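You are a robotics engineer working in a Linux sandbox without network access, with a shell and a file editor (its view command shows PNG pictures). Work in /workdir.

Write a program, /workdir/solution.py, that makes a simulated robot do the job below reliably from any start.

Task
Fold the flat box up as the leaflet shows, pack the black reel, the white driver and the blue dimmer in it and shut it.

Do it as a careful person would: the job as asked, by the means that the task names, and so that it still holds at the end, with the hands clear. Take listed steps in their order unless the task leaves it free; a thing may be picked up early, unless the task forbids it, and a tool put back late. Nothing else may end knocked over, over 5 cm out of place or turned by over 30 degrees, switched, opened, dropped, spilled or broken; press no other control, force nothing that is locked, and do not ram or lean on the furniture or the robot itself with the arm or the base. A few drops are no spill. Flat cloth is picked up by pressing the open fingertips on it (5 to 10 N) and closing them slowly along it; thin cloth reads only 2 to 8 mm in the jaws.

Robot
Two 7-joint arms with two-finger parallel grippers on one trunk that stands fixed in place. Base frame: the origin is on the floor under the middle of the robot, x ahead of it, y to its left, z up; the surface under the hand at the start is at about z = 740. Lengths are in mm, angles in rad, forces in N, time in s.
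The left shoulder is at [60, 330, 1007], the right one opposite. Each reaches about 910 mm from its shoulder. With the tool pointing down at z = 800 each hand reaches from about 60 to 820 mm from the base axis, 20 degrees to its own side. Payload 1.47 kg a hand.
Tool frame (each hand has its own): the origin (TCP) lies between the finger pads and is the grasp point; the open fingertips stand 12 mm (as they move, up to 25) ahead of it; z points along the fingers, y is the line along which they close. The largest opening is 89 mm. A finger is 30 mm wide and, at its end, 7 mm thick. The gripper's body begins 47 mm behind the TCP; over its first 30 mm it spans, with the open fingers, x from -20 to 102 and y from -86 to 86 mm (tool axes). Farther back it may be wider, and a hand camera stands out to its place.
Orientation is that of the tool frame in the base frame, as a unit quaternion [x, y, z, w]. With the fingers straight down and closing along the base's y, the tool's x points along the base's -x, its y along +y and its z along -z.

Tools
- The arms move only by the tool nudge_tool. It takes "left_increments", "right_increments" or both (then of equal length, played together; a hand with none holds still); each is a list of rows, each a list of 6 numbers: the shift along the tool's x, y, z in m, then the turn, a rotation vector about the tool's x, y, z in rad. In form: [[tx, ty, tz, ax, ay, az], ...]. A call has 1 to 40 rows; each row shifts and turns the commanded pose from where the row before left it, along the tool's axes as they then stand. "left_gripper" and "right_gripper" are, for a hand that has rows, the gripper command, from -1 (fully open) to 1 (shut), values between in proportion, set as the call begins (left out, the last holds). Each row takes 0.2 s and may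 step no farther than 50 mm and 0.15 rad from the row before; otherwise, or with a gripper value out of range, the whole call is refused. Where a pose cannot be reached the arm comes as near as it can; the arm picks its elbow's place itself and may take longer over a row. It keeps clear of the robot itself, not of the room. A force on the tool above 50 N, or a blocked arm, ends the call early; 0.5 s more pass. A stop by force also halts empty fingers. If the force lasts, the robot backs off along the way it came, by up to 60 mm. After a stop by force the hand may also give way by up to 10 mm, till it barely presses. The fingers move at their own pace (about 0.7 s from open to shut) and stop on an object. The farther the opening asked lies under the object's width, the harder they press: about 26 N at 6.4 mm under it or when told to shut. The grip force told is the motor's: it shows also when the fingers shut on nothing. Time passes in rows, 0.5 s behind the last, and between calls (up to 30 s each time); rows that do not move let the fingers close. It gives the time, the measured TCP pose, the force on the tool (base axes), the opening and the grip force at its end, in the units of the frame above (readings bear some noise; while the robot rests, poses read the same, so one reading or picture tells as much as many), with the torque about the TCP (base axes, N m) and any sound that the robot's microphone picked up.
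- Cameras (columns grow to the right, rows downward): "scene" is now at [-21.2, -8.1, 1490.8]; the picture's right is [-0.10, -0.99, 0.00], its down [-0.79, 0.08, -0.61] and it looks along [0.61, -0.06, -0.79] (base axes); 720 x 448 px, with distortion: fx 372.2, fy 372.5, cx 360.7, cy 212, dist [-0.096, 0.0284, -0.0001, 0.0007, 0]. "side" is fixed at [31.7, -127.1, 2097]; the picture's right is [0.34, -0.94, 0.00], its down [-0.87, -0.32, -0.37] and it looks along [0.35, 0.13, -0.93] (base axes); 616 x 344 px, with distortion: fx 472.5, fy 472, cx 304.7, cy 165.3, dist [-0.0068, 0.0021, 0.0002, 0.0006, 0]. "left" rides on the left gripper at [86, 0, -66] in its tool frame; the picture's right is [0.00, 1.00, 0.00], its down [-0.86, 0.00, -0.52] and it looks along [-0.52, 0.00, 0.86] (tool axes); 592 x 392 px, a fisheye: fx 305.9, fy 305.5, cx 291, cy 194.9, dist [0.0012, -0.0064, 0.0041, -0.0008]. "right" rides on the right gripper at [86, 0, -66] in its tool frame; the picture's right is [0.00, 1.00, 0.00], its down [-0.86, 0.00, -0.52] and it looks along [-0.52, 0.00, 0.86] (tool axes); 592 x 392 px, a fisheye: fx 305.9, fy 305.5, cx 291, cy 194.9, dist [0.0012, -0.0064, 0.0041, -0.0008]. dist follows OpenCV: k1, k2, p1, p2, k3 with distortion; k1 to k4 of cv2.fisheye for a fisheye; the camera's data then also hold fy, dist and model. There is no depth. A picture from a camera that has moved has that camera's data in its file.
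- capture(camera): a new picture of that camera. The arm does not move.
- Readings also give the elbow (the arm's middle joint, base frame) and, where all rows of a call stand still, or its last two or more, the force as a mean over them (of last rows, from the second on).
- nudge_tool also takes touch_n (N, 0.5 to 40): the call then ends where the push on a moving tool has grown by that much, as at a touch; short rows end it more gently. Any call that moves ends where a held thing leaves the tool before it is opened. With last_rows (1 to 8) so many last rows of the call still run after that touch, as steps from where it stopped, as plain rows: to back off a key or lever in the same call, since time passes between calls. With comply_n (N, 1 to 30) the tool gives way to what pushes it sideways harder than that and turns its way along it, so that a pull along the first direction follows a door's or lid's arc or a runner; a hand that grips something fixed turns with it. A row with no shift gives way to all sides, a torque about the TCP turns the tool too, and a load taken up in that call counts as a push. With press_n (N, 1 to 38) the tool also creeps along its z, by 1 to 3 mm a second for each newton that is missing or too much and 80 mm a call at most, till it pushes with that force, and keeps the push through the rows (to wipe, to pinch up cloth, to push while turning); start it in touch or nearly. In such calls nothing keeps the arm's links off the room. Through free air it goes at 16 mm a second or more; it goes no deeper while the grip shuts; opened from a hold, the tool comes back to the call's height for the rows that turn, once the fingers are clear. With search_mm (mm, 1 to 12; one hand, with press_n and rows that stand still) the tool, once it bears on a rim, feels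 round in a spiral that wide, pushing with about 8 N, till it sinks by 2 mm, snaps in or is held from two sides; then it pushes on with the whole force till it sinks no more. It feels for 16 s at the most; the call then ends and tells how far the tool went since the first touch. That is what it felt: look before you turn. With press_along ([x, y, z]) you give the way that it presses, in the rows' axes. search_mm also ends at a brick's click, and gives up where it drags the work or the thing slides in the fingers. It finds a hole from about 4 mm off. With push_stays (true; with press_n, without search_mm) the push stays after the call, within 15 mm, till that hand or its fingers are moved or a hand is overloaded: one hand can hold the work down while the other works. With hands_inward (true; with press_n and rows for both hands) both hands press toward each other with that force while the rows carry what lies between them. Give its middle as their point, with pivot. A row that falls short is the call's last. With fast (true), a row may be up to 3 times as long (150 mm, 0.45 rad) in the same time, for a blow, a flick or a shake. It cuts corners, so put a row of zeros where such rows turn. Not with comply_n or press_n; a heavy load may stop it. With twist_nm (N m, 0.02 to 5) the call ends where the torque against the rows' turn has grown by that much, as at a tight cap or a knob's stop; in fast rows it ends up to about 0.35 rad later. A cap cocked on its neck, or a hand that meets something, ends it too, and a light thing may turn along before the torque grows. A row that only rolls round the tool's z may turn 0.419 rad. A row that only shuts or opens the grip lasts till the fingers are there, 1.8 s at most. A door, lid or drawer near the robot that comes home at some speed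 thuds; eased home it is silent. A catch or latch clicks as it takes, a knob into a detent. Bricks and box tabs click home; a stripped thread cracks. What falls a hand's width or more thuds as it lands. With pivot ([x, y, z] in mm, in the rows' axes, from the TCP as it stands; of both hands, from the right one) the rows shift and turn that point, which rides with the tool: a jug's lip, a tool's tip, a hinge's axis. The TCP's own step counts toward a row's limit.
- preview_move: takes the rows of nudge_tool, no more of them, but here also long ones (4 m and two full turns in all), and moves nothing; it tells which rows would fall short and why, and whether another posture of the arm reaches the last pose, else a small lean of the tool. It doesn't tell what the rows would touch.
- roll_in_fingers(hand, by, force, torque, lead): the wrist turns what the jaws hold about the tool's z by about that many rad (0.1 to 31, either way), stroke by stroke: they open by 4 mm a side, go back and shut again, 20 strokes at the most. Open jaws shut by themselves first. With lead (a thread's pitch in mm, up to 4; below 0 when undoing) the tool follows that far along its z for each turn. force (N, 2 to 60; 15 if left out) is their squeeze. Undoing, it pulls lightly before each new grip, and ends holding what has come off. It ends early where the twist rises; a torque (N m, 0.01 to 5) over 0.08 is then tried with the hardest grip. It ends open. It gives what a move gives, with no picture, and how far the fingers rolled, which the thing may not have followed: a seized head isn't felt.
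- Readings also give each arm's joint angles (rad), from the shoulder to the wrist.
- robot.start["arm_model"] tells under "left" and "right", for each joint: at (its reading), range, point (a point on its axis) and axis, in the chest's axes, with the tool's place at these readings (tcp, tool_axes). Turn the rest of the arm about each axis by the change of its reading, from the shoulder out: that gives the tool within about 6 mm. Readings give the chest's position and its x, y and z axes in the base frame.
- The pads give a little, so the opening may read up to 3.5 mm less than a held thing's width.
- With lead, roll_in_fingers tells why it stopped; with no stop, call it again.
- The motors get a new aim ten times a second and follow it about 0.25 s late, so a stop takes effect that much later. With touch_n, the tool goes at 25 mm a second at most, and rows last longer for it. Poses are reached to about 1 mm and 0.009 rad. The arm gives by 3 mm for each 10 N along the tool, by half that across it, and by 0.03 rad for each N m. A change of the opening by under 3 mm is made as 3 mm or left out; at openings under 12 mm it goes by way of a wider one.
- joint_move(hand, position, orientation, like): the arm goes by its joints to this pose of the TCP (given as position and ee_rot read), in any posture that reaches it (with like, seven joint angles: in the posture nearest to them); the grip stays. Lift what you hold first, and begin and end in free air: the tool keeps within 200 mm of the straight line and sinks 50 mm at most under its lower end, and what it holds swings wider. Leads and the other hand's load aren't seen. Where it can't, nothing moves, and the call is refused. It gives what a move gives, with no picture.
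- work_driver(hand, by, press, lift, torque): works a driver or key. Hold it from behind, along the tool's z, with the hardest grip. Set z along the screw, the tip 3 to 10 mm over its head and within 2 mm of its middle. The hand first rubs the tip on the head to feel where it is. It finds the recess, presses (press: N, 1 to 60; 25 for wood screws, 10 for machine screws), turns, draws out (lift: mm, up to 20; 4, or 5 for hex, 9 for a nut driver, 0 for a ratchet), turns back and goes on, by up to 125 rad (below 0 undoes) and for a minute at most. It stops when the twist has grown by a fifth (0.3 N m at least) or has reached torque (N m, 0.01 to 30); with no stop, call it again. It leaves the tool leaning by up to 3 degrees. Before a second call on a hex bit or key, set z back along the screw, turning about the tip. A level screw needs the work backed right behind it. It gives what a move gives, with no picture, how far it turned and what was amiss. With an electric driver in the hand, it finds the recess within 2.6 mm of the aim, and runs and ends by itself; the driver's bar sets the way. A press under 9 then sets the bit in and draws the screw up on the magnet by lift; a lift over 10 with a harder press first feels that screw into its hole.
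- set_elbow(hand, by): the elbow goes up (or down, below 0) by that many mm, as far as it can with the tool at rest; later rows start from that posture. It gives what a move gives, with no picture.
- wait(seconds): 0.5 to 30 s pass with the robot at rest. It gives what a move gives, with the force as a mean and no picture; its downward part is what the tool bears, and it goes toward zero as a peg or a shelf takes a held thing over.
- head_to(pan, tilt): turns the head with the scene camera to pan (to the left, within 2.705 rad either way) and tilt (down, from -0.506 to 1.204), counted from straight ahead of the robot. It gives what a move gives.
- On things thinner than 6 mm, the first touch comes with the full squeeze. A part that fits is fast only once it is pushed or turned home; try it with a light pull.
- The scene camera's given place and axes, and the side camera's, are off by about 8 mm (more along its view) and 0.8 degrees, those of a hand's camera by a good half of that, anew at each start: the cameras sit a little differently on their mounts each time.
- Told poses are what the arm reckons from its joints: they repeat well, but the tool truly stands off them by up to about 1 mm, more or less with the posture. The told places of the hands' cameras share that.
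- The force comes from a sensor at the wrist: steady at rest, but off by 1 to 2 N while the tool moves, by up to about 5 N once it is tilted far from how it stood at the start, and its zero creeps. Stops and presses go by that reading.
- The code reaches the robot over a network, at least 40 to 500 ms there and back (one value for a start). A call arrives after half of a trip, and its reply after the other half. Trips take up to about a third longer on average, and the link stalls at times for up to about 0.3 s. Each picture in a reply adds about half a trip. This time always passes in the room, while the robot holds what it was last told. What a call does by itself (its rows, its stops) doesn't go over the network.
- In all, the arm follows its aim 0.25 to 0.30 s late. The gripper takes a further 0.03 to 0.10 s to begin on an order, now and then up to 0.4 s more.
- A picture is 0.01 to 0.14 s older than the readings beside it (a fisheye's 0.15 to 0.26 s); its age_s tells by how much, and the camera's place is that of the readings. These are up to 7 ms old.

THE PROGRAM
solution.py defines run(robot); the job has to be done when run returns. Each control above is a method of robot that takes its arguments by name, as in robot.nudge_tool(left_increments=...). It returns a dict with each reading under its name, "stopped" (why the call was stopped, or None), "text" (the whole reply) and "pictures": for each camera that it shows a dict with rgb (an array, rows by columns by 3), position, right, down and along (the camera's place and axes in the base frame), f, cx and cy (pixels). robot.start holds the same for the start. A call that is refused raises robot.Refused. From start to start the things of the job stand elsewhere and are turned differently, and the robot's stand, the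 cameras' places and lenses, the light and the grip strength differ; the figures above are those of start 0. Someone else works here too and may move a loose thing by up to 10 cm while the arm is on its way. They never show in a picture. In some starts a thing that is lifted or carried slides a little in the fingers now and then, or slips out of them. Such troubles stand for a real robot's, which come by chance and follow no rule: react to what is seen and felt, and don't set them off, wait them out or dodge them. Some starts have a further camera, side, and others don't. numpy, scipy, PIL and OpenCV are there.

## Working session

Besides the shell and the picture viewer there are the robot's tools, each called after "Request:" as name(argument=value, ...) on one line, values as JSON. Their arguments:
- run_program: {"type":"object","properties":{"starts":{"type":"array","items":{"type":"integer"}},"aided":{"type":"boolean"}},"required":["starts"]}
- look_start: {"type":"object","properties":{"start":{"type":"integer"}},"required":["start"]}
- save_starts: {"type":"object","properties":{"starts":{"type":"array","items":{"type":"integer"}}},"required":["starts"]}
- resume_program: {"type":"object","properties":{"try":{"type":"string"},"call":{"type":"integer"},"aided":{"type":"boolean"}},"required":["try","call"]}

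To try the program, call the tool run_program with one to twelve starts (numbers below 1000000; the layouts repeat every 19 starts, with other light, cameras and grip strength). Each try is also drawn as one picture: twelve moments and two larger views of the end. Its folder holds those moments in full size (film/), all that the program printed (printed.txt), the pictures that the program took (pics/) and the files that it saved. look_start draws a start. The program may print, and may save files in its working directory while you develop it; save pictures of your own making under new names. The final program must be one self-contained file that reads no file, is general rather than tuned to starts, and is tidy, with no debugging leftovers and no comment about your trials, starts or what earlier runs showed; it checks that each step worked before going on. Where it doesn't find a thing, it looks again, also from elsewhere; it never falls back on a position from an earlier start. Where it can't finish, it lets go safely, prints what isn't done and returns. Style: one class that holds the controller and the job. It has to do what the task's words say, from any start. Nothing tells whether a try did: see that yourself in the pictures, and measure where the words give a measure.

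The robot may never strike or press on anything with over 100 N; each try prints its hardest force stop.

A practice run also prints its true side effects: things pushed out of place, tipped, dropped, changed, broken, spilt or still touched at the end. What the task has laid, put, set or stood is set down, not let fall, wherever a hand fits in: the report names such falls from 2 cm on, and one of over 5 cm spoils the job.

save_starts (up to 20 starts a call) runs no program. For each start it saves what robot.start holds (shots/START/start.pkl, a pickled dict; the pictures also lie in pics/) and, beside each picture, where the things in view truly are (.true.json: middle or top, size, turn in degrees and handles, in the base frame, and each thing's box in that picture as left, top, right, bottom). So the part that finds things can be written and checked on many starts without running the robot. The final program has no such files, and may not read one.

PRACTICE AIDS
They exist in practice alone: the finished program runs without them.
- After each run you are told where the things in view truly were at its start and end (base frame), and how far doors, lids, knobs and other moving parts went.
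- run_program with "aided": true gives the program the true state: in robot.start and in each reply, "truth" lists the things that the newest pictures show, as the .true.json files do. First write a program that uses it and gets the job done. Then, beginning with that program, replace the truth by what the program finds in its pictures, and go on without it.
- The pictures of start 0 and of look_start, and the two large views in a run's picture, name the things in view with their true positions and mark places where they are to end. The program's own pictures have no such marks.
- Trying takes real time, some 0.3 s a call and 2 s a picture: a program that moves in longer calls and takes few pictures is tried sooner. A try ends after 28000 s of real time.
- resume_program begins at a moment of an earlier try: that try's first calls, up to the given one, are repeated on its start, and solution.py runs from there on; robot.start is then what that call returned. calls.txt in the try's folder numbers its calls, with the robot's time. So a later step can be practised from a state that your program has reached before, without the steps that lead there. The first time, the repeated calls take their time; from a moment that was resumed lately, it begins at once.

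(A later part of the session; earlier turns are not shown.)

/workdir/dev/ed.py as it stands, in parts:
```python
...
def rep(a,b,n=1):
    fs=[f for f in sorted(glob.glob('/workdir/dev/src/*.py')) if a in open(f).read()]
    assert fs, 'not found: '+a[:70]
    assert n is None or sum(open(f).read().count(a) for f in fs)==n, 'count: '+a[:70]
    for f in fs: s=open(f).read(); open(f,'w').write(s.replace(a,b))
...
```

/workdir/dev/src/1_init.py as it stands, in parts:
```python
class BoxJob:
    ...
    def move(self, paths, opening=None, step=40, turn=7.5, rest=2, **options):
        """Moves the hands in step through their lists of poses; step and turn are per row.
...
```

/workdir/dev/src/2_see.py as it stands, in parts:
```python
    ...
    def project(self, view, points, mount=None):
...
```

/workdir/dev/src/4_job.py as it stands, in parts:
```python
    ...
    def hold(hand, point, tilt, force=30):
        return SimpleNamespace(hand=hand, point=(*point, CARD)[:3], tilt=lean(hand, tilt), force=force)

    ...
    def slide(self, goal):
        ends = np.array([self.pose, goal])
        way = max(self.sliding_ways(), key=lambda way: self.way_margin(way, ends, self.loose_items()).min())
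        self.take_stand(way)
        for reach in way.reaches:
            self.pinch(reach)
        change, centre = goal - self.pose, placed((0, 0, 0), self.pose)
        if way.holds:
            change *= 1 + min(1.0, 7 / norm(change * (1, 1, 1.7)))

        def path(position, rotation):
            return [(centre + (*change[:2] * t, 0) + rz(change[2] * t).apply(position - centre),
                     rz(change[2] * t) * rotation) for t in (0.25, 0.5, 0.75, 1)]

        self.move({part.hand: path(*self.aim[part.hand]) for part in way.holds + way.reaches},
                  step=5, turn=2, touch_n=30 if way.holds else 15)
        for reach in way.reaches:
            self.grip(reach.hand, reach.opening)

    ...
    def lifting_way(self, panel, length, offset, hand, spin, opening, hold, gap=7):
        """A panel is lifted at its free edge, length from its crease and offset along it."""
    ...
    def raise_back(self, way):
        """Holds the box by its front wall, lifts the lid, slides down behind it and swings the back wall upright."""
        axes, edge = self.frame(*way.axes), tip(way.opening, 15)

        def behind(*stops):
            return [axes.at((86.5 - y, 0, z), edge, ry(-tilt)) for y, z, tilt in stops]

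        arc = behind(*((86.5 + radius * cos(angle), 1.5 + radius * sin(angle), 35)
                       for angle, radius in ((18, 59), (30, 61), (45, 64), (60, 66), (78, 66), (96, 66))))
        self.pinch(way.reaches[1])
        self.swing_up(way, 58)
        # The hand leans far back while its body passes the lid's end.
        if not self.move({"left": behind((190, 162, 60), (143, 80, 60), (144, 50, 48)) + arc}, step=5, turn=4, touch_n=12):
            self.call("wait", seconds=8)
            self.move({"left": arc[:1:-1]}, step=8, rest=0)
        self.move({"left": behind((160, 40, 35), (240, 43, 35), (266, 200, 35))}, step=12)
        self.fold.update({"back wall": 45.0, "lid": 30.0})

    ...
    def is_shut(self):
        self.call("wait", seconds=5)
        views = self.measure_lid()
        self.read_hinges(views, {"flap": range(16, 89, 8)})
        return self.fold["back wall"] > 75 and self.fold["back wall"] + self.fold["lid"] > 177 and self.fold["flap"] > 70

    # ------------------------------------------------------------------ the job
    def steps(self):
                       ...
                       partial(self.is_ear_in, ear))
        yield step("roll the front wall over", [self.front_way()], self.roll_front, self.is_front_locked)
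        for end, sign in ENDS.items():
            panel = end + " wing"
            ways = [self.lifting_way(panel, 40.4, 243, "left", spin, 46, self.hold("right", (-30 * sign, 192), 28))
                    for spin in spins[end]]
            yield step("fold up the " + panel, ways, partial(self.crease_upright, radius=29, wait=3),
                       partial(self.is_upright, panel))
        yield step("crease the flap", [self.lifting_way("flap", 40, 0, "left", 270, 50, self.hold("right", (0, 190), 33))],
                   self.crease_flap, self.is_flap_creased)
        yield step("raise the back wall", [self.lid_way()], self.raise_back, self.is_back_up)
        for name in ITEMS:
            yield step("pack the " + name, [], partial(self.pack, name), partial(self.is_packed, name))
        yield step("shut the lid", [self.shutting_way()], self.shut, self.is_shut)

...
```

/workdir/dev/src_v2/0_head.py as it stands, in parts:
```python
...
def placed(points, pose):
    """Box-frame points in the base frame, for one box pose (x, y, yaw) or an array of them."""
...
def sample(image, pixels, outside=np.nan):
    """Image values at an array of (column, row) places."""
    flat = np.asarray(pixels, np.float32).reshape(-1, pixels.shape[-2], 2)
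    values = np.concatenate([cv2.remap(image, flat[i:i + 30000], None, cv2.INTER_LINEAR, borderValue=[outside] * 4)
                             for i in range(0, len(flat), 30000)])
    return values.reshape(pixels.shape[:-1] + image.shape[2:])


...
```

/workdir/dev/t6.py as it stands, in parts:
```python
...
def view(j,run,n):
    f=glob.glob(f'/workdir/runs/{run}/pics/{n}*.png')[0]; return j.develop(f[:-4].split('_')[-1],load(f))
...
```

```bash
cd /workdir && cat dev/src/2_see.py dev/src/3_room.py
```

```text
    # ------------------------------------------------------------------ cameras

    def picture(self, camera):
        return self.develop(camera, self.call("capture", camera=camera)["pictures"][camera])

    def develop(self, camera, raw):
        """Adds the colours relative to the table's and a map of how card-like they are."""
        view = dict(raw, camera=camera)
        rgb = np.asarray(raw["rgb"], np.float32) + 1
        seen = sample(rgb, self.project(view, self.bare_table))
        seen = seen[np.abs(np.log(seen[:, 0] / seen[:, 2])) < 0.28]
        seen = seen[(seen[:, 1] > 45) & (seen[:, 1] < 175)]
        if len(seen) > 40:
            self.grey[camera] = np.median(seen, 0)
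        view["colour"] = rgb / self.grey[camera]
        red, _, blue = np.moveaxis(view["colour"], -1, 0)
        view["card"] = (red - blue) / 0.73
        hue = np.log(cv2.GaussianBlur(red, (0, 0), 0.8) / cv2.GaussianBlur(blue, (0, 0), 0.8))
        view["lit"] = cv2.medianBlur(red.copy(), 5) > 0.45
        view["is card"] = np.float32((hue > 0.32) & (hue < 0.95) & view["lit"])
        return view

    def eye(self, view, mount=None):
        """Place and axes (rows) of a picture's camera, corrected for how it sits on its mount."""
        mount = self.mount[view["camera"]] if mount is None else mount
        axes = np.array([view["right"], view["down"], view["along"]])
        return view["position"] + mount[:3] @ axes, cv2.Rodrigues(np.radians(mount[3:]))[0] @ axes

    def project(self, view, points, mount=None):
        place, axes = self.eye(view, mount)
        x, y, z = np.moveaxis((points - place) @ axes.T, -1, 0)
        k = view["dist"]
        radius = np.hypot(x, y) + 1e-9
        angle = np.arctan2(radius, z)
        if view["model"] == "fisheye":
            t2 = np.minimum(angle, 1.3) ** 2
            scale = angle * (1 + t2 * (k[0] + t2 * (k[1] + t2 * (k[2] + t2 * k[3])))) / radius
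            u, v = x * scale, y * scale
        else:
            scale = np.tan(np.minimum(angle, 1.1)) / radius
            a, b = x * scale, y * scale
            r2 = a * a + b * b
            scale = 1 + r2 * (k[0] + r2 * (k[1] + r2 * k[4]))
            u = a * scale + 2 * k[2] * a * b + k[3] * (r2 + 2 * a * a)
            v = b * scale + k[2] * (r2 + 2 * b * b) + 2 * k[3] * a * b
        return np.stack([u * view["f"] + view["cx"], v * view["fy"] + view["cy"]], -1)

    # ------------------------------------------------------------------ seeing the box

    @staticmethod
    def panel_frames(fold):
        """Rotation and shift that take each panel from the flat blank to its folded place."""
        frames = {"floor": (np.eye(3), np.array([0, 0, 1.5]))}
        for name, (parent, way, crease, _) in PANELS.items():
            if parent:
                turn, shift = frames[parent]
                bend = cv2.Rodrigues(np.radians(fold[name]) * np.array([way[1], -way[0], 0.0]))[0]
                pivot = crease * np.array([*way, 0.0])
                frames[name] = (turn @ bend, shift + turn @ (pivot - bend @ pivot))
        return frames

    def rim(self, fold):
        """Box-frame points on all panel edges, with the edge's direction and the panel's normal."""
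        parts = [(self.edges[name][0] @ turn[:, :2].T + shift, self.edges[name][1] @ turn[:, :2].T,
                  np.tile(turn[:, 2], (len(self.edges[name][0]), 1)))
                 for name, (turn, shift) in self.panel_frames(fold).items()]
        return [np.concatenate(part) for part in zip(*parts)]

    def silhouette(self, view, pose, fold):
        points, _, normals = self.rim(fold)
        layers = self.project(view, placed(points + np.linspace(-1.5, 1.5, 4)[:, None, None] * normals, pose))
        mask = np.zeros(view["card"].shape, np.uint8)
        for name in PANELS:
            for layer in layers[:, self.owner == name]:
                cv2.fillPoly(mask, [np.int32(layer * 8)], 1, shift=3)
        return np.float32(cv2.morphologyEx(mask, cv2.MORPH_CLOSE, np.ones((3, 3))))

    def match_edges(self, view, pose, fold, reach):
        """Finds the card's outline in a picture within reach of where the model puts it."""
        points, directions, normals = self.rim(fold)
        centre, beside, face = (self.project(view, placed(points + step, pose))
                                for step in (0, directions, 1.5 * normals))
        per_mm = norm(beside - centre)
        across = (beside - centre)[:, ::-1] * [1, -1] / per_mm[:, None]
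        covered = sample(self.silhouette(view, pose, fold),
                         centre[:, None] + np.array([-6, -4, 4, 6, -9, 9])[:, None] * across[:, None])
        behind, before = covered[:, :2].mean(1), covered[:, 2:4].mean(1)
        across *= np.where(behind > before, 1, -1)[:, None]
        chosen = np.flatnonzero((np.abs(behind - before) > 0.9) & (covered[:, 4:].min(1) < 0.1))
        if not len(chosen):
            return chosen, np.zeros((0, 2)), np.zeros(0)

        # The edge shows at the border of the face turned to the camera, plus part of the dark cut.
        spot = placed(points, pose)
        facing = np.sign(np.sum((self.eye(view)[0] - spot) * (placed(points + normals, pose) - spot), 1))
        shift = facing * np.sum((face - centre) * across, 1)
        shift = np.where(shift > 0, shift, 0.3 * shift)[chosen]

        span = int(2 * max(2.0, reach * np.median(per_mm[chosen]))) + 8
        steps = np.arange(-span, span + 1) / 2
        across = across[chosen]
        line = centre[chosen, None] + (steps + shift[:, None])[..., None] * across[:, None]
        windows = np.lib.stride_tricks.sliding_window_view(sample(view["card"], line), 17, axis=1)
        inner, outer = windows[..., :3].mean(-1), windows[..., -3:].mean(-1)
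        drop = windows[..., 3:8].mean(-1) - windows[..., 9:14].mean(-1)
        drop = np.where((outer < 0.3) & (outer > -0.3) & (inner - outer > 0.3) & np.isfinite(drop), drop, 0)
        rows, best = np.arange(len(chosen)), drop.argmax(1)
        good = (drop[rows, best] > 0.22) & (best > 0) & (best < drop.shape[1] - 1)
        rows, best = rows[good], best[good]
        low, mid, high = (drop[rows, best + i] for i in (-1, 0, 1))
        found = steps[best + 8] + 0.25 * (low - high) / (low - 2 * mid + high - 1e-9)
        return chosen[rows], across[rows], np.sum(centre[chosen[rows]] * across[rows], 1) + found

    def fit(self, views, hinges=(), calibrate=False, reaches=(10, 5, 3, 2)):
        """Fits the box's pose, the given hinges or those of a raised lid and, on request, the camera mounts.

        Returns how many edge points agree with the result.
        """
        if self.fold["back wall"] + self.fold["lid"] > 10 and len(views) > 1:
            hinges = ("back wall", "lid", "flap")
        cameras = sorted({view["camera"] for view in views}) if calibrate else []
        guess = np.r_[self.pose, [self.fold[name] for name in hinges], np.zeros(6 * len(cameras))]
        doubt = np.r_[[20, 20, 5], [10] * len(hinges), [5, 5, 8, 0.6, 0.6, 0.6] * len(cameras)]
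        values = np.concatenate([guess[:3 + len(hinges)]] + [self.mount[camera] for camera in cameras])

        def unpack(values):
            return (values[:3], {**self.fold, **dict(zip(hinges, values[3:]))},
                    {**self.mount, **dict(zip(cameras, values[3 + len(hinges):].reshape(-1, 6)))})

        def misses(values):
            pose, fold, mount = unpack(values)
            points = placed(self.rim(fold)[0], pose)
            return np.concatenate([np.sum(self.project(view, points[index], mount[view["camera"]]) * across, 1) - found
                                   for view, (index, across, found) in zip(views, matches)]
                                  + [(values - guess) / doubt])

        for reach in reaches:
            matches = [self.match_edges(view, self.pose, self.fold, reach) for view in views]
            values = least_squares(misses, values, loss="cauchy", f_scale=reach / 4, x_scale=doubt, max_nfev=12).x
            self.pose, self.fold, self.mount = unpack(values)
        return int(np.sum(np.abs(misses(values)[:-len(values)]) < 1.0))

    def find_box(self, view):
        """Searches the whole table for the box's outline, trying several angles of a lid that may be up."""
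        x, y, yaw = (450, 100, 0) if self.pose is None else self.pose
        turns = range(-180, 180, 3) if self.pose is None else range(-42, 43, 3)
        lids = ((0, 0), (25, 30), (20, 50), (45, 30), (50, 50), (88, 92)) if self.fold["flap"] > 15 else [(0, 0)]
        card = cv2.copyMakeBorder(sample(view["is card"], self.project(view, self.cells), 0), *[110] * 4, cv2.BORDER_CONSTANT)
        reach = np.arange(-110, 111) * CELL
        patch = self.project(view, np.stack(np.meshgrid(reach + x, reach + y, [TABLE], indexing="ij"), -1)[:, :, 0])

        def match(turn, wall, lid):
            fold = {**self.fold, "back wall": wall, "lid": lid}
            shape = sample(self.silhouette(view, (x, y, yaw + turn), fold), patch, 0)
            area = cv2.matchTemplate(card - 0.3, 2 * shape - cv2.dilate(shape, np.ones((9, 9))), cv2.TM_CCORR)
            cell = self.cells[np.unravel_index(area.argmax(), area.shape)]
            return area.max(), area.max() / shape.sum(), np.r_[cell[:2], yaw + turn], fold

        _, share, pose, fold = max((match(turn, *lid) for turn in turns for lid in lids), key=lambda found: found[0])
        if share > 0.45:
            self.pose, self.fold = pose, fold
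        return share > 0.45

    def look_down(self, hand, point, height=280):
        """A hand camera's picture from right above a box-frame point."""
        rotation = lean(hand, 25) * rz(90 * SIDE[hand]) * DOWN
        camera = placed((*point, height), self.pose)
        self.travel({hand: (camera - rotation.apply((86, 0, -66)), rotation)}, WIDEST)
        return self.picture(hand)

    def calibrate(self, _way):
        """Learns how the cameras sit on their mounts from several views of the flat blank."""
        self.call("head_to", pan=0.1, tilt=0.98)
        views = [self.survey()]
        for hand in HANDS:
            views.append(self.look_down(hand, (0, 50 - 50 * SIDE[hand]), 300))
            x, y = np.clip(self.pose[:2], (400, -10), (500, 130))
            for position, rotation in (((x - 30, y, TABLE + 220), ry(-25) * rz(180) * DOWN),
                                       ((x - 40, y - 30, TABLE + 200), rz(-100 * SIDE[hand]) * DOWN),
                                       ((x - 60, y, TABLE + 190), rz(25 * SIDE[hand]) * DOWN)):
                self.travel({hand: (np.array(position), rotation)})
                views.append(self.picture(hand))
            self.park()
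        before = self.pose
        views.append(self.survey())
        if np.abs(self.pose - before).max() > 1.5:
            raise RuntimeError("the blank moved while it was being measured")
        if self.fit(views, calibrate=True, reaches=(25, 12, 6, 3, 2)) < 150 * len(views):
            raise RuntimeError("the blank's outline is not clear in the pictures")
        self.calibrated, self.overview = True, None

    def track(self, cameras):
        """Measures the box once more just before it is touched."""
        before = self.pose
        agreeing = self.fit([self.picture(camera) for camera in cameras])
        if agreeing < 60 or np.abs(self.pose - before).max() > 7:
            raise RuntimeError("the box is no longer where it was")

    def read_hinges(self, views, ranges):
        """Finds the angles of hinges from the box's outline; hidden ones stay as expected."""
        def agreement(angles):
            fold = {**self.fold, **dict(zip(ranges, angles))}
            area = sum(np.sum(self.silhouette(view, self.pose, fold) * (view["is card"] - 0.5 * view["lit"]))
                       for view in views)
            return area - 0.5 * sum(abs(fold[name] - self.fold[name]) for name in ranges)

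        self.fold.update(zip(ranges, max(itertools.product(*ranges.values()), key=agreement)))

    # ------------------------------------------------------------------ seeing the table

    @staticmethod
    def item_pattern(name, yaw, scale, foot):
        """How white and how blue a thing looks from above; foot is how far its base shows beside its top."""
        reach = np.arange(-round(52 / scale), round(52 / scale) + 1) * scale
        grid = np.stack(np.meshgrid(reach, reach, indexing="ij"), -1)
        axes = np.array([[cos(yaw), -sin(yaw)], [sin(yaw), cos(yaw)]])

        def patch(length, width, x=0, shift=0):
            beyond = np.abs((grid - shift) @ axes - (x, 0)) - (length / 2, width / 2)
            return np.clip(0.5 - beyond.max(-1) / scale, 0, 1)

        def disc(radius, x=0):
            return np.clip(0.5 - (norm(grid @ axes - (x, 0)) - radius) / scale, 0, 1)

        if name == "black reel":
            white = disc(20.3) - disc(3.5)
            blue = 0 * white
        elif name == "white driver":
            white = patch(60, 33)
            blue = patch(79, 33) - white
        else:
            white = disc(9.7, -10.5) + 0.4 * patch(17, 8, 12.5)
            blue = np.max([patch(51, 33, shift=foot * t) * (1 - t / 2) for t in (0, 0.5, 1)], 0) - white
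        return np.float32(np.dstack([white, blue]))

    def find_item(self, view, name, centre, reach, scale, floor=0):
        """The pose of a thing that lies within reach of centre, or None."""
        height = ITEMS[name].size[2]
        steps = np.arange(-reach - 52, reach + 52, scale)
        grid = np.stack(np.meshgrid(centre[0] + steps, centre[1] + steps, [TABLE + floor + height],
                                    indexing="ij"), -1)[:, :, 0]
        colour = sample(view["colour"], self.project(view, grid), 1)
        image = np.clip(np.dstack([(colour.min(-1) - 1.1) / 0.45, (colour[..., 2] - colour[..., 0] - 0.1) / 0.4]), 0, 1)
        ray = self.eye(view)[0] - (*centre[:2], TABLE)

        def match(yaw):
            pattern = self.item_pattern(name, yaw, scale, height * ray[:2] / ray[2])
            window = np.float32(cv2.dilate(pattern.sum(-1), np.ones((round(16 / scale) | 1,) * 2)) > 0)
            score = (2 * cv2.matchTemplate(image, pattern, cv2.TM_CCORR)
                     - cv2.matchTemplate(np.sum(image ** 2, -1), window, cv2.TM_CCORR)) / np.sum(pattern ** 2)
            row, column = np.add(np.unravel_index(score.argmax(), score.shape), len(pattern) // 2)
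            return score.max(), *grid[row, column, :2], yaw

        best = max(map(match, {"black reel": [0], "white driver": range(0, 180, 12)}.get(name, range(0, 360, 15))))
        if name != "black reel":
            best = max(map(match, best[3] + np.arange(-8, 8.1, 2 * scale)))
        return np.array(best[1:]) if best[0] > 0.55 else None

    def survey(self):
        """Finds the box, the things and the free room with the head camera."""
        if self.overview is not None:
            return self.overview
        self.park()
        view = self.picture("scene")
        if self.pose is None or self.overlap(view) < 0.78:
            for pan, tilt in ((0.35, 0.98), (-0.2, 0.98), (0.1, 0.8), (0.1, 0.98)):
                if self.find_box(view):
                    break
                self.call("head_to", pan=pan, tilt=tilt)
                view = self.picture("scene")
            else:
                self.pose = None
                raise RuntimeError("the box is not to be seen")
        self.fit([view], reaches=(20, 10, 5, 3, 2))
        self.find_items(view)
        self.map_room(view)
        self.overview = view
        return view

    def overlap(self, view):
        """How much more card there is inside the box's expected outline than around it, from 0 to 1."""
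        shape = self.silhouette(view, self.pose, self.fold)
        around = cv2.dilate(shape, np.ones((17, 17))) - cv2.dilate(shape, np.ones((3, 3)))
        return np.sum(view["is card"] * (shape / max(shape.sum(), 1) - around / max(around.sum(), 1)))

    def find_items(self, view):
        """A thing that is hidden from the head camera keeps its place until a hand has looked there."""
        for name in ITEMS:
            found = self.find_item(view, name, self.items[name], 20, 2) if name in self.items else None
            if found is None:
                found = self.find_item(view, name, (520, -100), 450, 3)
            if found is not None:
                self.items[name] = found

    def map_room(self, view):
        """Maps the distances from the table's rim, from tall things and from what stands beside the table."""
        pixels = self.project(view, self.cells)
        red, green, blue = np.moveaxis(sample(cv2.GaussianBlur(view["colour"], (0, 0), 0.7), pixels, 0.01), -1, 0)
        hue = np.abs(np.log(red / blue))

        def largest(mask):
            count, labels = cv2.connectedComponents(cv2.morphologyEx(np.uint8(mask), cv2.MORPH_OPEN, np.ones((5, 5))))
            areas = np.bincount(labels.ravel(), minlength=count + 1)[1:]
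            return (labels == 1 + areas.argmax()) & (areas.max() * CELL ** 2 > 8000)

        box = distance_from(sample(self.silhouette(view, self.pose, self.fold), pixels, 0)) < 10
        grey = (hue < 0.13) & (green > 0.72) & (green < 1.35)
        grey &= largest(grey | box & (self.cells[..., 0] > self.pose[0]))
        if not grey.any():
            raise RuntimeError("the table is not to be seen")
        front = int(np.percentile(grey.argmax(0)[grey.any(0)], 25))
        strip = grey[front + 5:front + 115]
        table = np.zeros(grey.shape, bool)
        table[front:, int(np.median(strip.argmax(1))):grey.shape[1] - int(np.median(strip[:, ::-1].argmax(1)))] = True

        paper = (red > 1.3) & ~box & table
        for pose in self.items.values():
            paper &= norm(self.cells[..., :2] - pose[:2] - (14, 0)) > 36
        tall = np.uint8(largest(cv2.morphologyEx(np.uint8(paper), cv2.MORPH_CLOSE, np.ones((5, 5)))))
        if tall.any():
            cv2.fillConvexPoly(tall, cv2.convexHull(cv2.findNonZero(tall)), 1)
        beside = ~table & (self.cells[..., 0] > self.cells[front, 0, 0] + 60)
        self.room = np.dstack([-distance_from(table), distance_from(tall), distance_from(beside) + 10])
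        self.bare_table = self.cells[grey & table][::11]

    # ------------------------------------------------------------------ planning

    def posture(self, hand, position, x_axis, z_axis):
        """Stretch of the arm, bend of the wrist and roll of the last joint, with the elbow up."""
        def level(vectors):
            return unit(vectors - np.sum(vectors * z_axis, -1, keepdims=True) * z_axis)

        flange = position - HAND_LENGTH * z_axis - self.shoulder[hand]
        toward = level(-flange)
        for _ in range(2):
            wrist = flange + WRIST_OFFSET * toward
            stretch, outward = norm(wrist)[..., None], unit(wrist)
            part = np.minimum((UPPER_ARM ** 2 - FOREARM ** 2 + stretch ** 2) / (2 * stretch), UPPER_ARM)
            upward = unit((0, 0, 1) - outward[..., 2:] * outward)
            forearm = unit(wrist - part * outward - np.sqrt(np.abs(UPPER_ARM ** 2 - part ** 2)) * upward)
            toward = level(-forearm)
        bend = np.degrees(np.arccos(np.sum(forearm * z_axis, -1)))
        roll = np.arctan2(np.sum(np.cross(x_axis, toward) * z_axis, -1), -np.sum(x_axis * toward, -1))
        return stretch[..., 0], bend, np.degrees(roll)

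    def room_at(self, points):
        cell = (np.clip(points, self.cells[0, 0], self.cells[-2, -2]) - self.cells[0, 0]) / CELL
        return sample(self.room, cell[..., 1::-1])

    def gaps(self, points, radii, items):
        """Least gaps between balls and the leaflet (which leans back), what is beside the table, and each thing."""
        low = points[..., 2] - TABLE - radii
        gaps = [self.room_at(points - np.clip(low, 0, 150)[..., None] * (0.4, 0, 0))[..., 1] - radii,
                np.maximum(self.room_at(points)[..., 2] - radii, low - 35)]
        for name, pose in items.items():
            length, width, height = ITEMS[name].size
            offset = (points[..., :2] - pose[:2]) @ rz(pose[2]).as_matrix()[:2, :2]
            corner = width / 2 if name == "black reel" else 0
            beyond = np.abs(offset) - (length / 2 - corner, width / 2 - corner)
            away = norm(np.maximum(beyond, 0)) + np.minimum(beyond.max(-1), 0) - corner
            gaps.append(np.maximum(away - radii, low - height))
        return np.min(gaps, -1)

    @staticmethod
    def hand_shape(opening):
        """The hand as balls in the tool frame: centres and radii."""
        balls = [(86, 0, -66, 20), (0, 0, -140, 45), (0, 0, -200, 50)]
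        for sign in (-1, 1):
            balls += [(x, sign * (opening / 2 + 2), -tip(opening)[2] - 7, 7) for x in (-9, 9)]
            balls += [(0, sign * (opening / 2 + 4), -15, 15), (0, sign * (opening / 4 + 46), -62, 18),
                      (0, sign * 25, -105, 38)]
        return np.array(balls)[:, :3], np.array(balls)[:, 3]

    def margin(self, hand, pose, opening, boxes, items):
        """By how many mm a hand pose, given for a box at the origin, is safe for each box pose."""
        position, rotation = pose[0] - (0, 0, TABLE), pose[1]
        centres, radii = self.hand_shape(opening)
        centres = position + rotation.apply(centres)
        balls = placed(centres, boxes)
        tcp, x_end, z_end = np.moveaxis(placed(position + rotation.apply([(0, 0, 0), (1, 0, 0), (0, 0, 1)]), boxes), 1, 0)
        stretch, bend, roll = self.posture(hand, tcp, x_end - tcp, z_end - tcp)
        margins = [618 - stretch, 2 * (bend - 20), 2 * (160 - np.abs(roll)), tcp[:, 0] - 205,
                   self.gaps(balls, radii, items).min(0) - 8]
        margins += [np.min(norm(balls[..., :2] - shoulder[:2]) - radii, 1) - 160 for shoulder in self.shoulder.values()]
        standing = centres[:, 2] - radii < 6
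        if standing.any():
            margins.append(self.room_at(balls[:, standing])[..., 0].min(1) - 12)
        return np.min(margins, 0)

    def way_margin(self, way, boxes, items):
        """The least margin of all the poses in one way of doing a step."""
        stances = [(hold.hand, 180, 0, hold.point, hold.tilt) for hold in way.holds]
        stances += [(reach.hand, reach.spin, reach.opening, *stop)
                    for reach in way.reaches + getattr(way, "later", []) for stop in reach.stops]
        return np.min([self.margin(hand, self.frame(spin, box=(0, 0, 0)).at(point, tip(opening), tilt),
                                   opening, boxes, items)
                       for hand, spin, opening, point, tilt in stances], 0)

    def step_margin(self, ways, boxes, items):
        return np.max([self.way_margin(way, boxes, items) for way in ways], 0)

    def best_place(self, steps, items):
        """A box pose with room for the first step and for as many of the later ones as may be."""
        offsets = itertools.product(range(-152, 153, 8), range(-180, 181, 12), range(-30, 31, 6))
        boxes = np.array(list(offsets)) + (*self.pose[:2], 0)
        first = self.step_margin(steps[0].ways, boxes, items)
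        promising = np.argsort(-first)[:max(2500, np.sum(first > 8))]
        boxes, first = boxes[promising], first[promising]

        # On its way the box must not come up against anything, and it should end well clear of the things.
        outline = self.rim(self.fold)[0][::4]
        allowed = np.minimum(12, self.gaps(placed(outline, self.pose[None]), 0, items) - 4)
        for part in (0.15, 0.35, 0.55, 0.8, 1):
            gaps = self.gaps(placed(outline, self.pose + part * (boxes - self.pose)), 0, items)
            first = np.minimum(first, 5 * np.min(gaps - allowed, 0))
        first = np.min([first, *(gaps[2:] - 15) / 2, self.step_margin(self.sliding_ways(), boxes, items) + 10,
                        self.room_at(placed([(0, -80, 0), (0, 200, 0)], boxes))[..., 0].min(1) - 50], 0)

        score = 3 * np.minimum(first, 16) - 0.04 * norm((boxes - self.pose) * (1, 1, 4))
        lasting = first
        for step in steps[1:]:
            lasting = np.minimum(lasting, self.step_margin(step.ways, boxes, items))
            if lasting.max() <= 0 or self.fold["near side"] < 80:
                break
            score += np.clip(lasting, 0, 10)
        return boxes[score.argmax()], first[score.argmax()]
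```

```bash
cd /workdir && cat dev/ed.py && cat dev/b.py && awk 'length > 120 {print FILENAME": "FNR": "length}' dev/src/*.py; grep -n "for reach in way.reaches:" -A1 dev/src/4_job.py
```

```text
import glob
def rep(a,b,n=1):
    fs=[f for f in sorted(glob.glob('/workdir/dev/src/*.py')) if a in open(f).read()]
    assert fs, 'not found: '+a[:70]
    assert n is None or sum(open(f).read().count(a) for f in fs)==n, 'count: '+a[:70]
    for f in fs: s=open(f).read(); open(f,'w').write(s.replace(a,b))
def method(name,text):
    import re
    for f in sorted(glob.glob('/workdir/dev/src/*.py')):
        s=open(f).read(); m=re.search(r'(    @staticmethod\n)?    def %s\('%name,s) 
        while m and s[m.start()-1:m.start()] not in ('\n',''): m=re.compile(r'(    @staticmethod\n)?    def %s\('%name).search(s,m.end())
        if m:
            e=re.compile(r'^(    def |    @|    # ---|\ndef )',re.M).search(s,m.end()); e=e.start() if e else len(s)
            open(f,'w').write(s[:m.start()]+(text.strip('\n')+'\n\n' if text else '')+s[e:]); return
    raise KeyError(name)
# b.py            -> final solution.py ; b.py dev [maxfail] [state.pkl] -> with logging
import sys,glob,py_compile
s=''.join(open(f).read() for f in sorted(glob.glob('/workdir/dev/src/*.py')))
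if len(sys.argv)>1:
    s+=open('/workdir/dev/aid.py').read()+'MAXFAIL=%s\n'%(sys.argv[2] if len(sys.argv)>2 else 99)
    s+='RESUME=pickle.loads(%r)\n'%open(sys.argv[3],'rb').read() if len(sys.argv)>3 else 'RESUME=None\n'
open('/workdir/solution.py','w').write(s); py_compile.compile('/workdir/solution.py',doraise=True)
dev/src/2_see.py: 148: 126
dev/src/3_room.py: 217: 122
dev/src/4_job.py: 312: 123
dev/src/4_job.py: 503: 121
dev/src/4_job.py: 532: 123
35:        for reach in way.reaches:
36-            point, tilt = reach.stops[0]
--
54:        for reach in way.reaches:
55-            self.pinch(reach)
--
66:        for reach in way.reaches:
67-            self.grip(reach.hand, reach.opening)
```

```bash
cd /workdir && cp -r dev/src dev/src_v3 && cat > /tmp/e.py <<'EOF'
exec(open('/workdir/dev/ed.py').read())
rep('''        self.move({part.hand: path(*self.aim[part.hand]) for part in way.holds + way.reaches},
                  step=5, turn=2, touch_n=30 if way.holds else 15)
''','''        stopped = self.move({part.hand: path(*self.aim[part.hand]) for part in way.holds + way.reaches},
                            step=5, turn=2, touch_n=30 if way.holds else 15)
        self.pose = ends.mean(0) if stopped else goal
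''')
rep('''        card = cv2.copyMakeBorder(sample(view["is card"], self.project(view, self.cells), 0), *[110] * 4, cv2.BORDER_CONSTANT)
''','''        card = np.pad(sample(view["is card"], self.project(view, self.cells), 0), 110)
''')
rep('''        tcp, x_end, z_end = np.moveaxis(placed(position + rotation.apply([(0, 0, 0), (1, 0, 0), (0, 0, 1)]), boxes), 1, 0)
''','''        marks = position + rotation.apply([(0, 0, 0), (1, 0, 0), (0, 0, 1)])
        tcp, x_end, z_end = np.moveaxis(placed(marks, boxes), 1, 0)
''')
rep('''        if not self.move({"left": behind((190, 162, 60), (143, 80, 60), (144, 50, 48)) + arc}, step=5, turn=4, touch_n=12):
''','''        down = behind((190, 162, 60), (143, 80, 60), (144, 50, 48))
        if not self.move({"left": down + arc}, step=5, turn=4, touch_n=12):
''')
rep('''        return self.fold["back wall"] > 75 and self.fold["back wall"] + self.fold["lid"] > 177 and self.fold["flap"] > 70
''','''        wall, lid, flap = (self.fold[name] for name in ("back wall", "lid", "flap"))
        return wall > 75 and wall + lid > 177 and flap > 70
''')
rep('''        yield step("crease the flap", [self.lifting_way("flap", 40, 0, "left", 270, 50, self.hold("right", (0, 190), 33))],
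                   self.crease_flap, self.is_flap_creased)
''','''        way = self.lifting_way("flap", 40, 0, "left", 270, 50, self.hold("right", (0, 190), 33))
        yield step("crease the flap", [way], self.crease_flap, self.is_flap_creased)
''')
EOF
python3 /tmp/e.py && python3 dev/b.py dev && awk 'length > 120 {print FILENAME": "FNR": "length}' dev/src/*.py; cat dev/aid.py; cat dev/s.sh
```

```text
import time, traceback, pickle
np.set_printoptions(precision=1,suppress=True,linewidth=250)
LOG=open('log.txt','w'); FULL=open('full.txt','w')
def log(*a,full=False):
    print(*a,file=FULL); FULL.flush()
    if not full: print(*a,file=LOG); LOG.flush()
def short(n): return ''.join(w[0] for w in n.split()).upper()+('g' if 'wing' in n else '')
class Dev(BoxJob):
    n=0; T={}; last={}
    def call(s,control,**kw):
        r=super().call(control,**kw); s.n+=1
        tr=r.get('truth')
        if s.state['right_elbow'][1]<s.ey: s.ey,s.en=s.state['right_elbow'][1],s.n
        if tr is not None: s.T.update({t['name']:t for t in (tr['things'] if isinstance(tr,dict) else tr)})
        extra=[l[:150] for l in r['text'].split('\n') if not l.startswith(('left_','right_','clock','chest','head','left joint','right joint','hardest','stops so')) and 'as much as was asked' not in l]
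        if (extra and control!='capture') or r.get('stopped'): log('  !',s.n,extra,full=(not r.get('stopped') or not extra or 'held thing' in r['text'] and not s.taken_from) and 'heard' not in r['text'] and 'reach' not in r['text'])
        if s.pose is not None:
            f=s.frame(180); o=''
            for h in HANDS:
                p,R=s.tool(h); w=s.state[h+'_grip_width']
                if p[2]<TABLE+230: o+=' %s%s F%s w%.1f'%(h[0].upper(),rz(-s.pose[2]).apply(p-R.apply(tip(w))-placed((0,0,0),s.pose)),f.push(h),w)
            who=[x.name for x in traceback.extract_stack() if x.name not in('call','move','shift','grip','picture','<listcomp>')][-1]
            log(s.n,who,o,s.changes(),full=True)
        return r
    def tf(s):
        d=s.tf0(); l=s.T.get('flat box lid')
        if l:
            p=rz(-s.tp()[2]).apply(np.subtract(l['pivot'],placed((0,86.5,1.5),s.tp()))); a=np.degrees(np.arctan2(p[2],p[1]))
            if abs(a-d.get('back wall',0))>4: d['back wall']=a
        return d
    def tf0(s): return {n[9:].replace('left','near').replace('right','far').replace('lid wing','wing').replace('lid flap','flap'):t['now'] for n,t in s.T.items() if 'now' in t}
    def tp(s):
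        t=s.T.get('flat box'); return np.r_[t['centre'][:2],t['yaw']] if t else np.zeros(3)
    def changes(s):
        o=[]
        for n,a in s.tf().items():
            if abs(a-s.last.get(n,0))>=.7: o.append('%s=%.0f'%(short(n),a)); s.last[n]=a
        for n in ITEMS:
            t=s.T.get(n)
            if t and np.abs(np.subtract(t['centre'],s.last.get(n,0))).max()>1.5: s.last[n]=t['centre']; o.append('%s%s/%.0f'%(n[-4:],np.int32(t['centre']),t['yaw']))
        if str(s.tp())!=s.last.get('p'): s.last['p']=str(s.tp()); o.append(s.last['p'])
        return ' '.join(o)
    def travel(s,goals,*a,**k):
        try: super().travel(goals,*a,**k)
        finally:
            for h,(p,R) in goals.items():
                log('   J',h[0],np.degrees(s.state[h+'_joint angles']).round(),np.round(s.posture(h,p,*R.as_matrix().T[::2])),'e%.1f'%norm(s.tool(h)[0]-p),full=True)
    def slide(s,goal):
        log(s.n,'slide',s.pose,'->',goal); super().slide(goal)
    def make_room(s,steps):
        w=super().make_room(steps)
        log(s.n,'  at',s.pose,'err',s.pose-s.tp() if s.T else '','margins',np.round([s.way_margin(x,s.pose[None],s.loose_items())[0] for x in steps[0].ways]),full=True)
        return w
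    def attempt(s,steps):
        pickle.dump({k:getattr(s,k) for k in ('pose','fold','mount','overfold','items','grey','clicks')}|{'step':steps[0].name},open('state_%d.pkl'%s.n,'wb'))
        n=s.n; ok=super().attempt(steps); T=s.tf()
        o=' '.join('%s%.0f/%.0f'%(short(k),a,T.get(k,0)) for k,a in s.fold.items() if abs(a-s.last.get('e'+k,0))>1 or abs(T.get(k,0)-s.last.get('t'+k,0))>1)
        for k,a in s.fold.items(): s.last['e'+k]=a; s.last['t'+k]=T.get(k,0)
        log('%d-%d'%(n,s.n),steps[0].name.split()[-1],'' if ok else 'FAILED',o)
        if not ok:
            s.fails=getattr(s,'fails',0)+1
            if s.fails>MAXFAIL: raise SystemError('dev stop')
        return ok
    def steps(s):
        S=list(super().steps())
        return S[[x.name for x in S].index(RESUME['step']):] if RESUME else S
    def __init__(s,r):
        super().__init__(r); s.__dict__.update(RESUME or {}); s.ey=0
    def track(s,c):
        b=s.pose
        try: super().track(c)
        finally: log(s.n,'TRACK',b-s.tp(),s.pose-s.tp(),full=True)
_print=print
def print(*a,**k):
    if 'file' not in k: log('PRINT',*a)
    _print(*a,**k)
def run(robot):
    j=Dev(robot)
    try: j.run()
    except SystemError: pass
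    except Exception: log(traceback.format_exc()[-900:])
    log('end',j.state['clock'],'elbow',j.ey,j.en)
# s.sh N : very short logs
for d in $(ls -d /workdir/runs/* | tail -$1); do echo "== ${d##*/}"; sed -E '/FAILED|lid/!s/^([0-9]+-[0-9]+ [a-z]+) .*/\1/; s/ +/ /g; s/\[ /[/g; s/^[0-9]+-//' $d/log.txt | cut -c1-170 | tr '\n' '|'; echo; done
```

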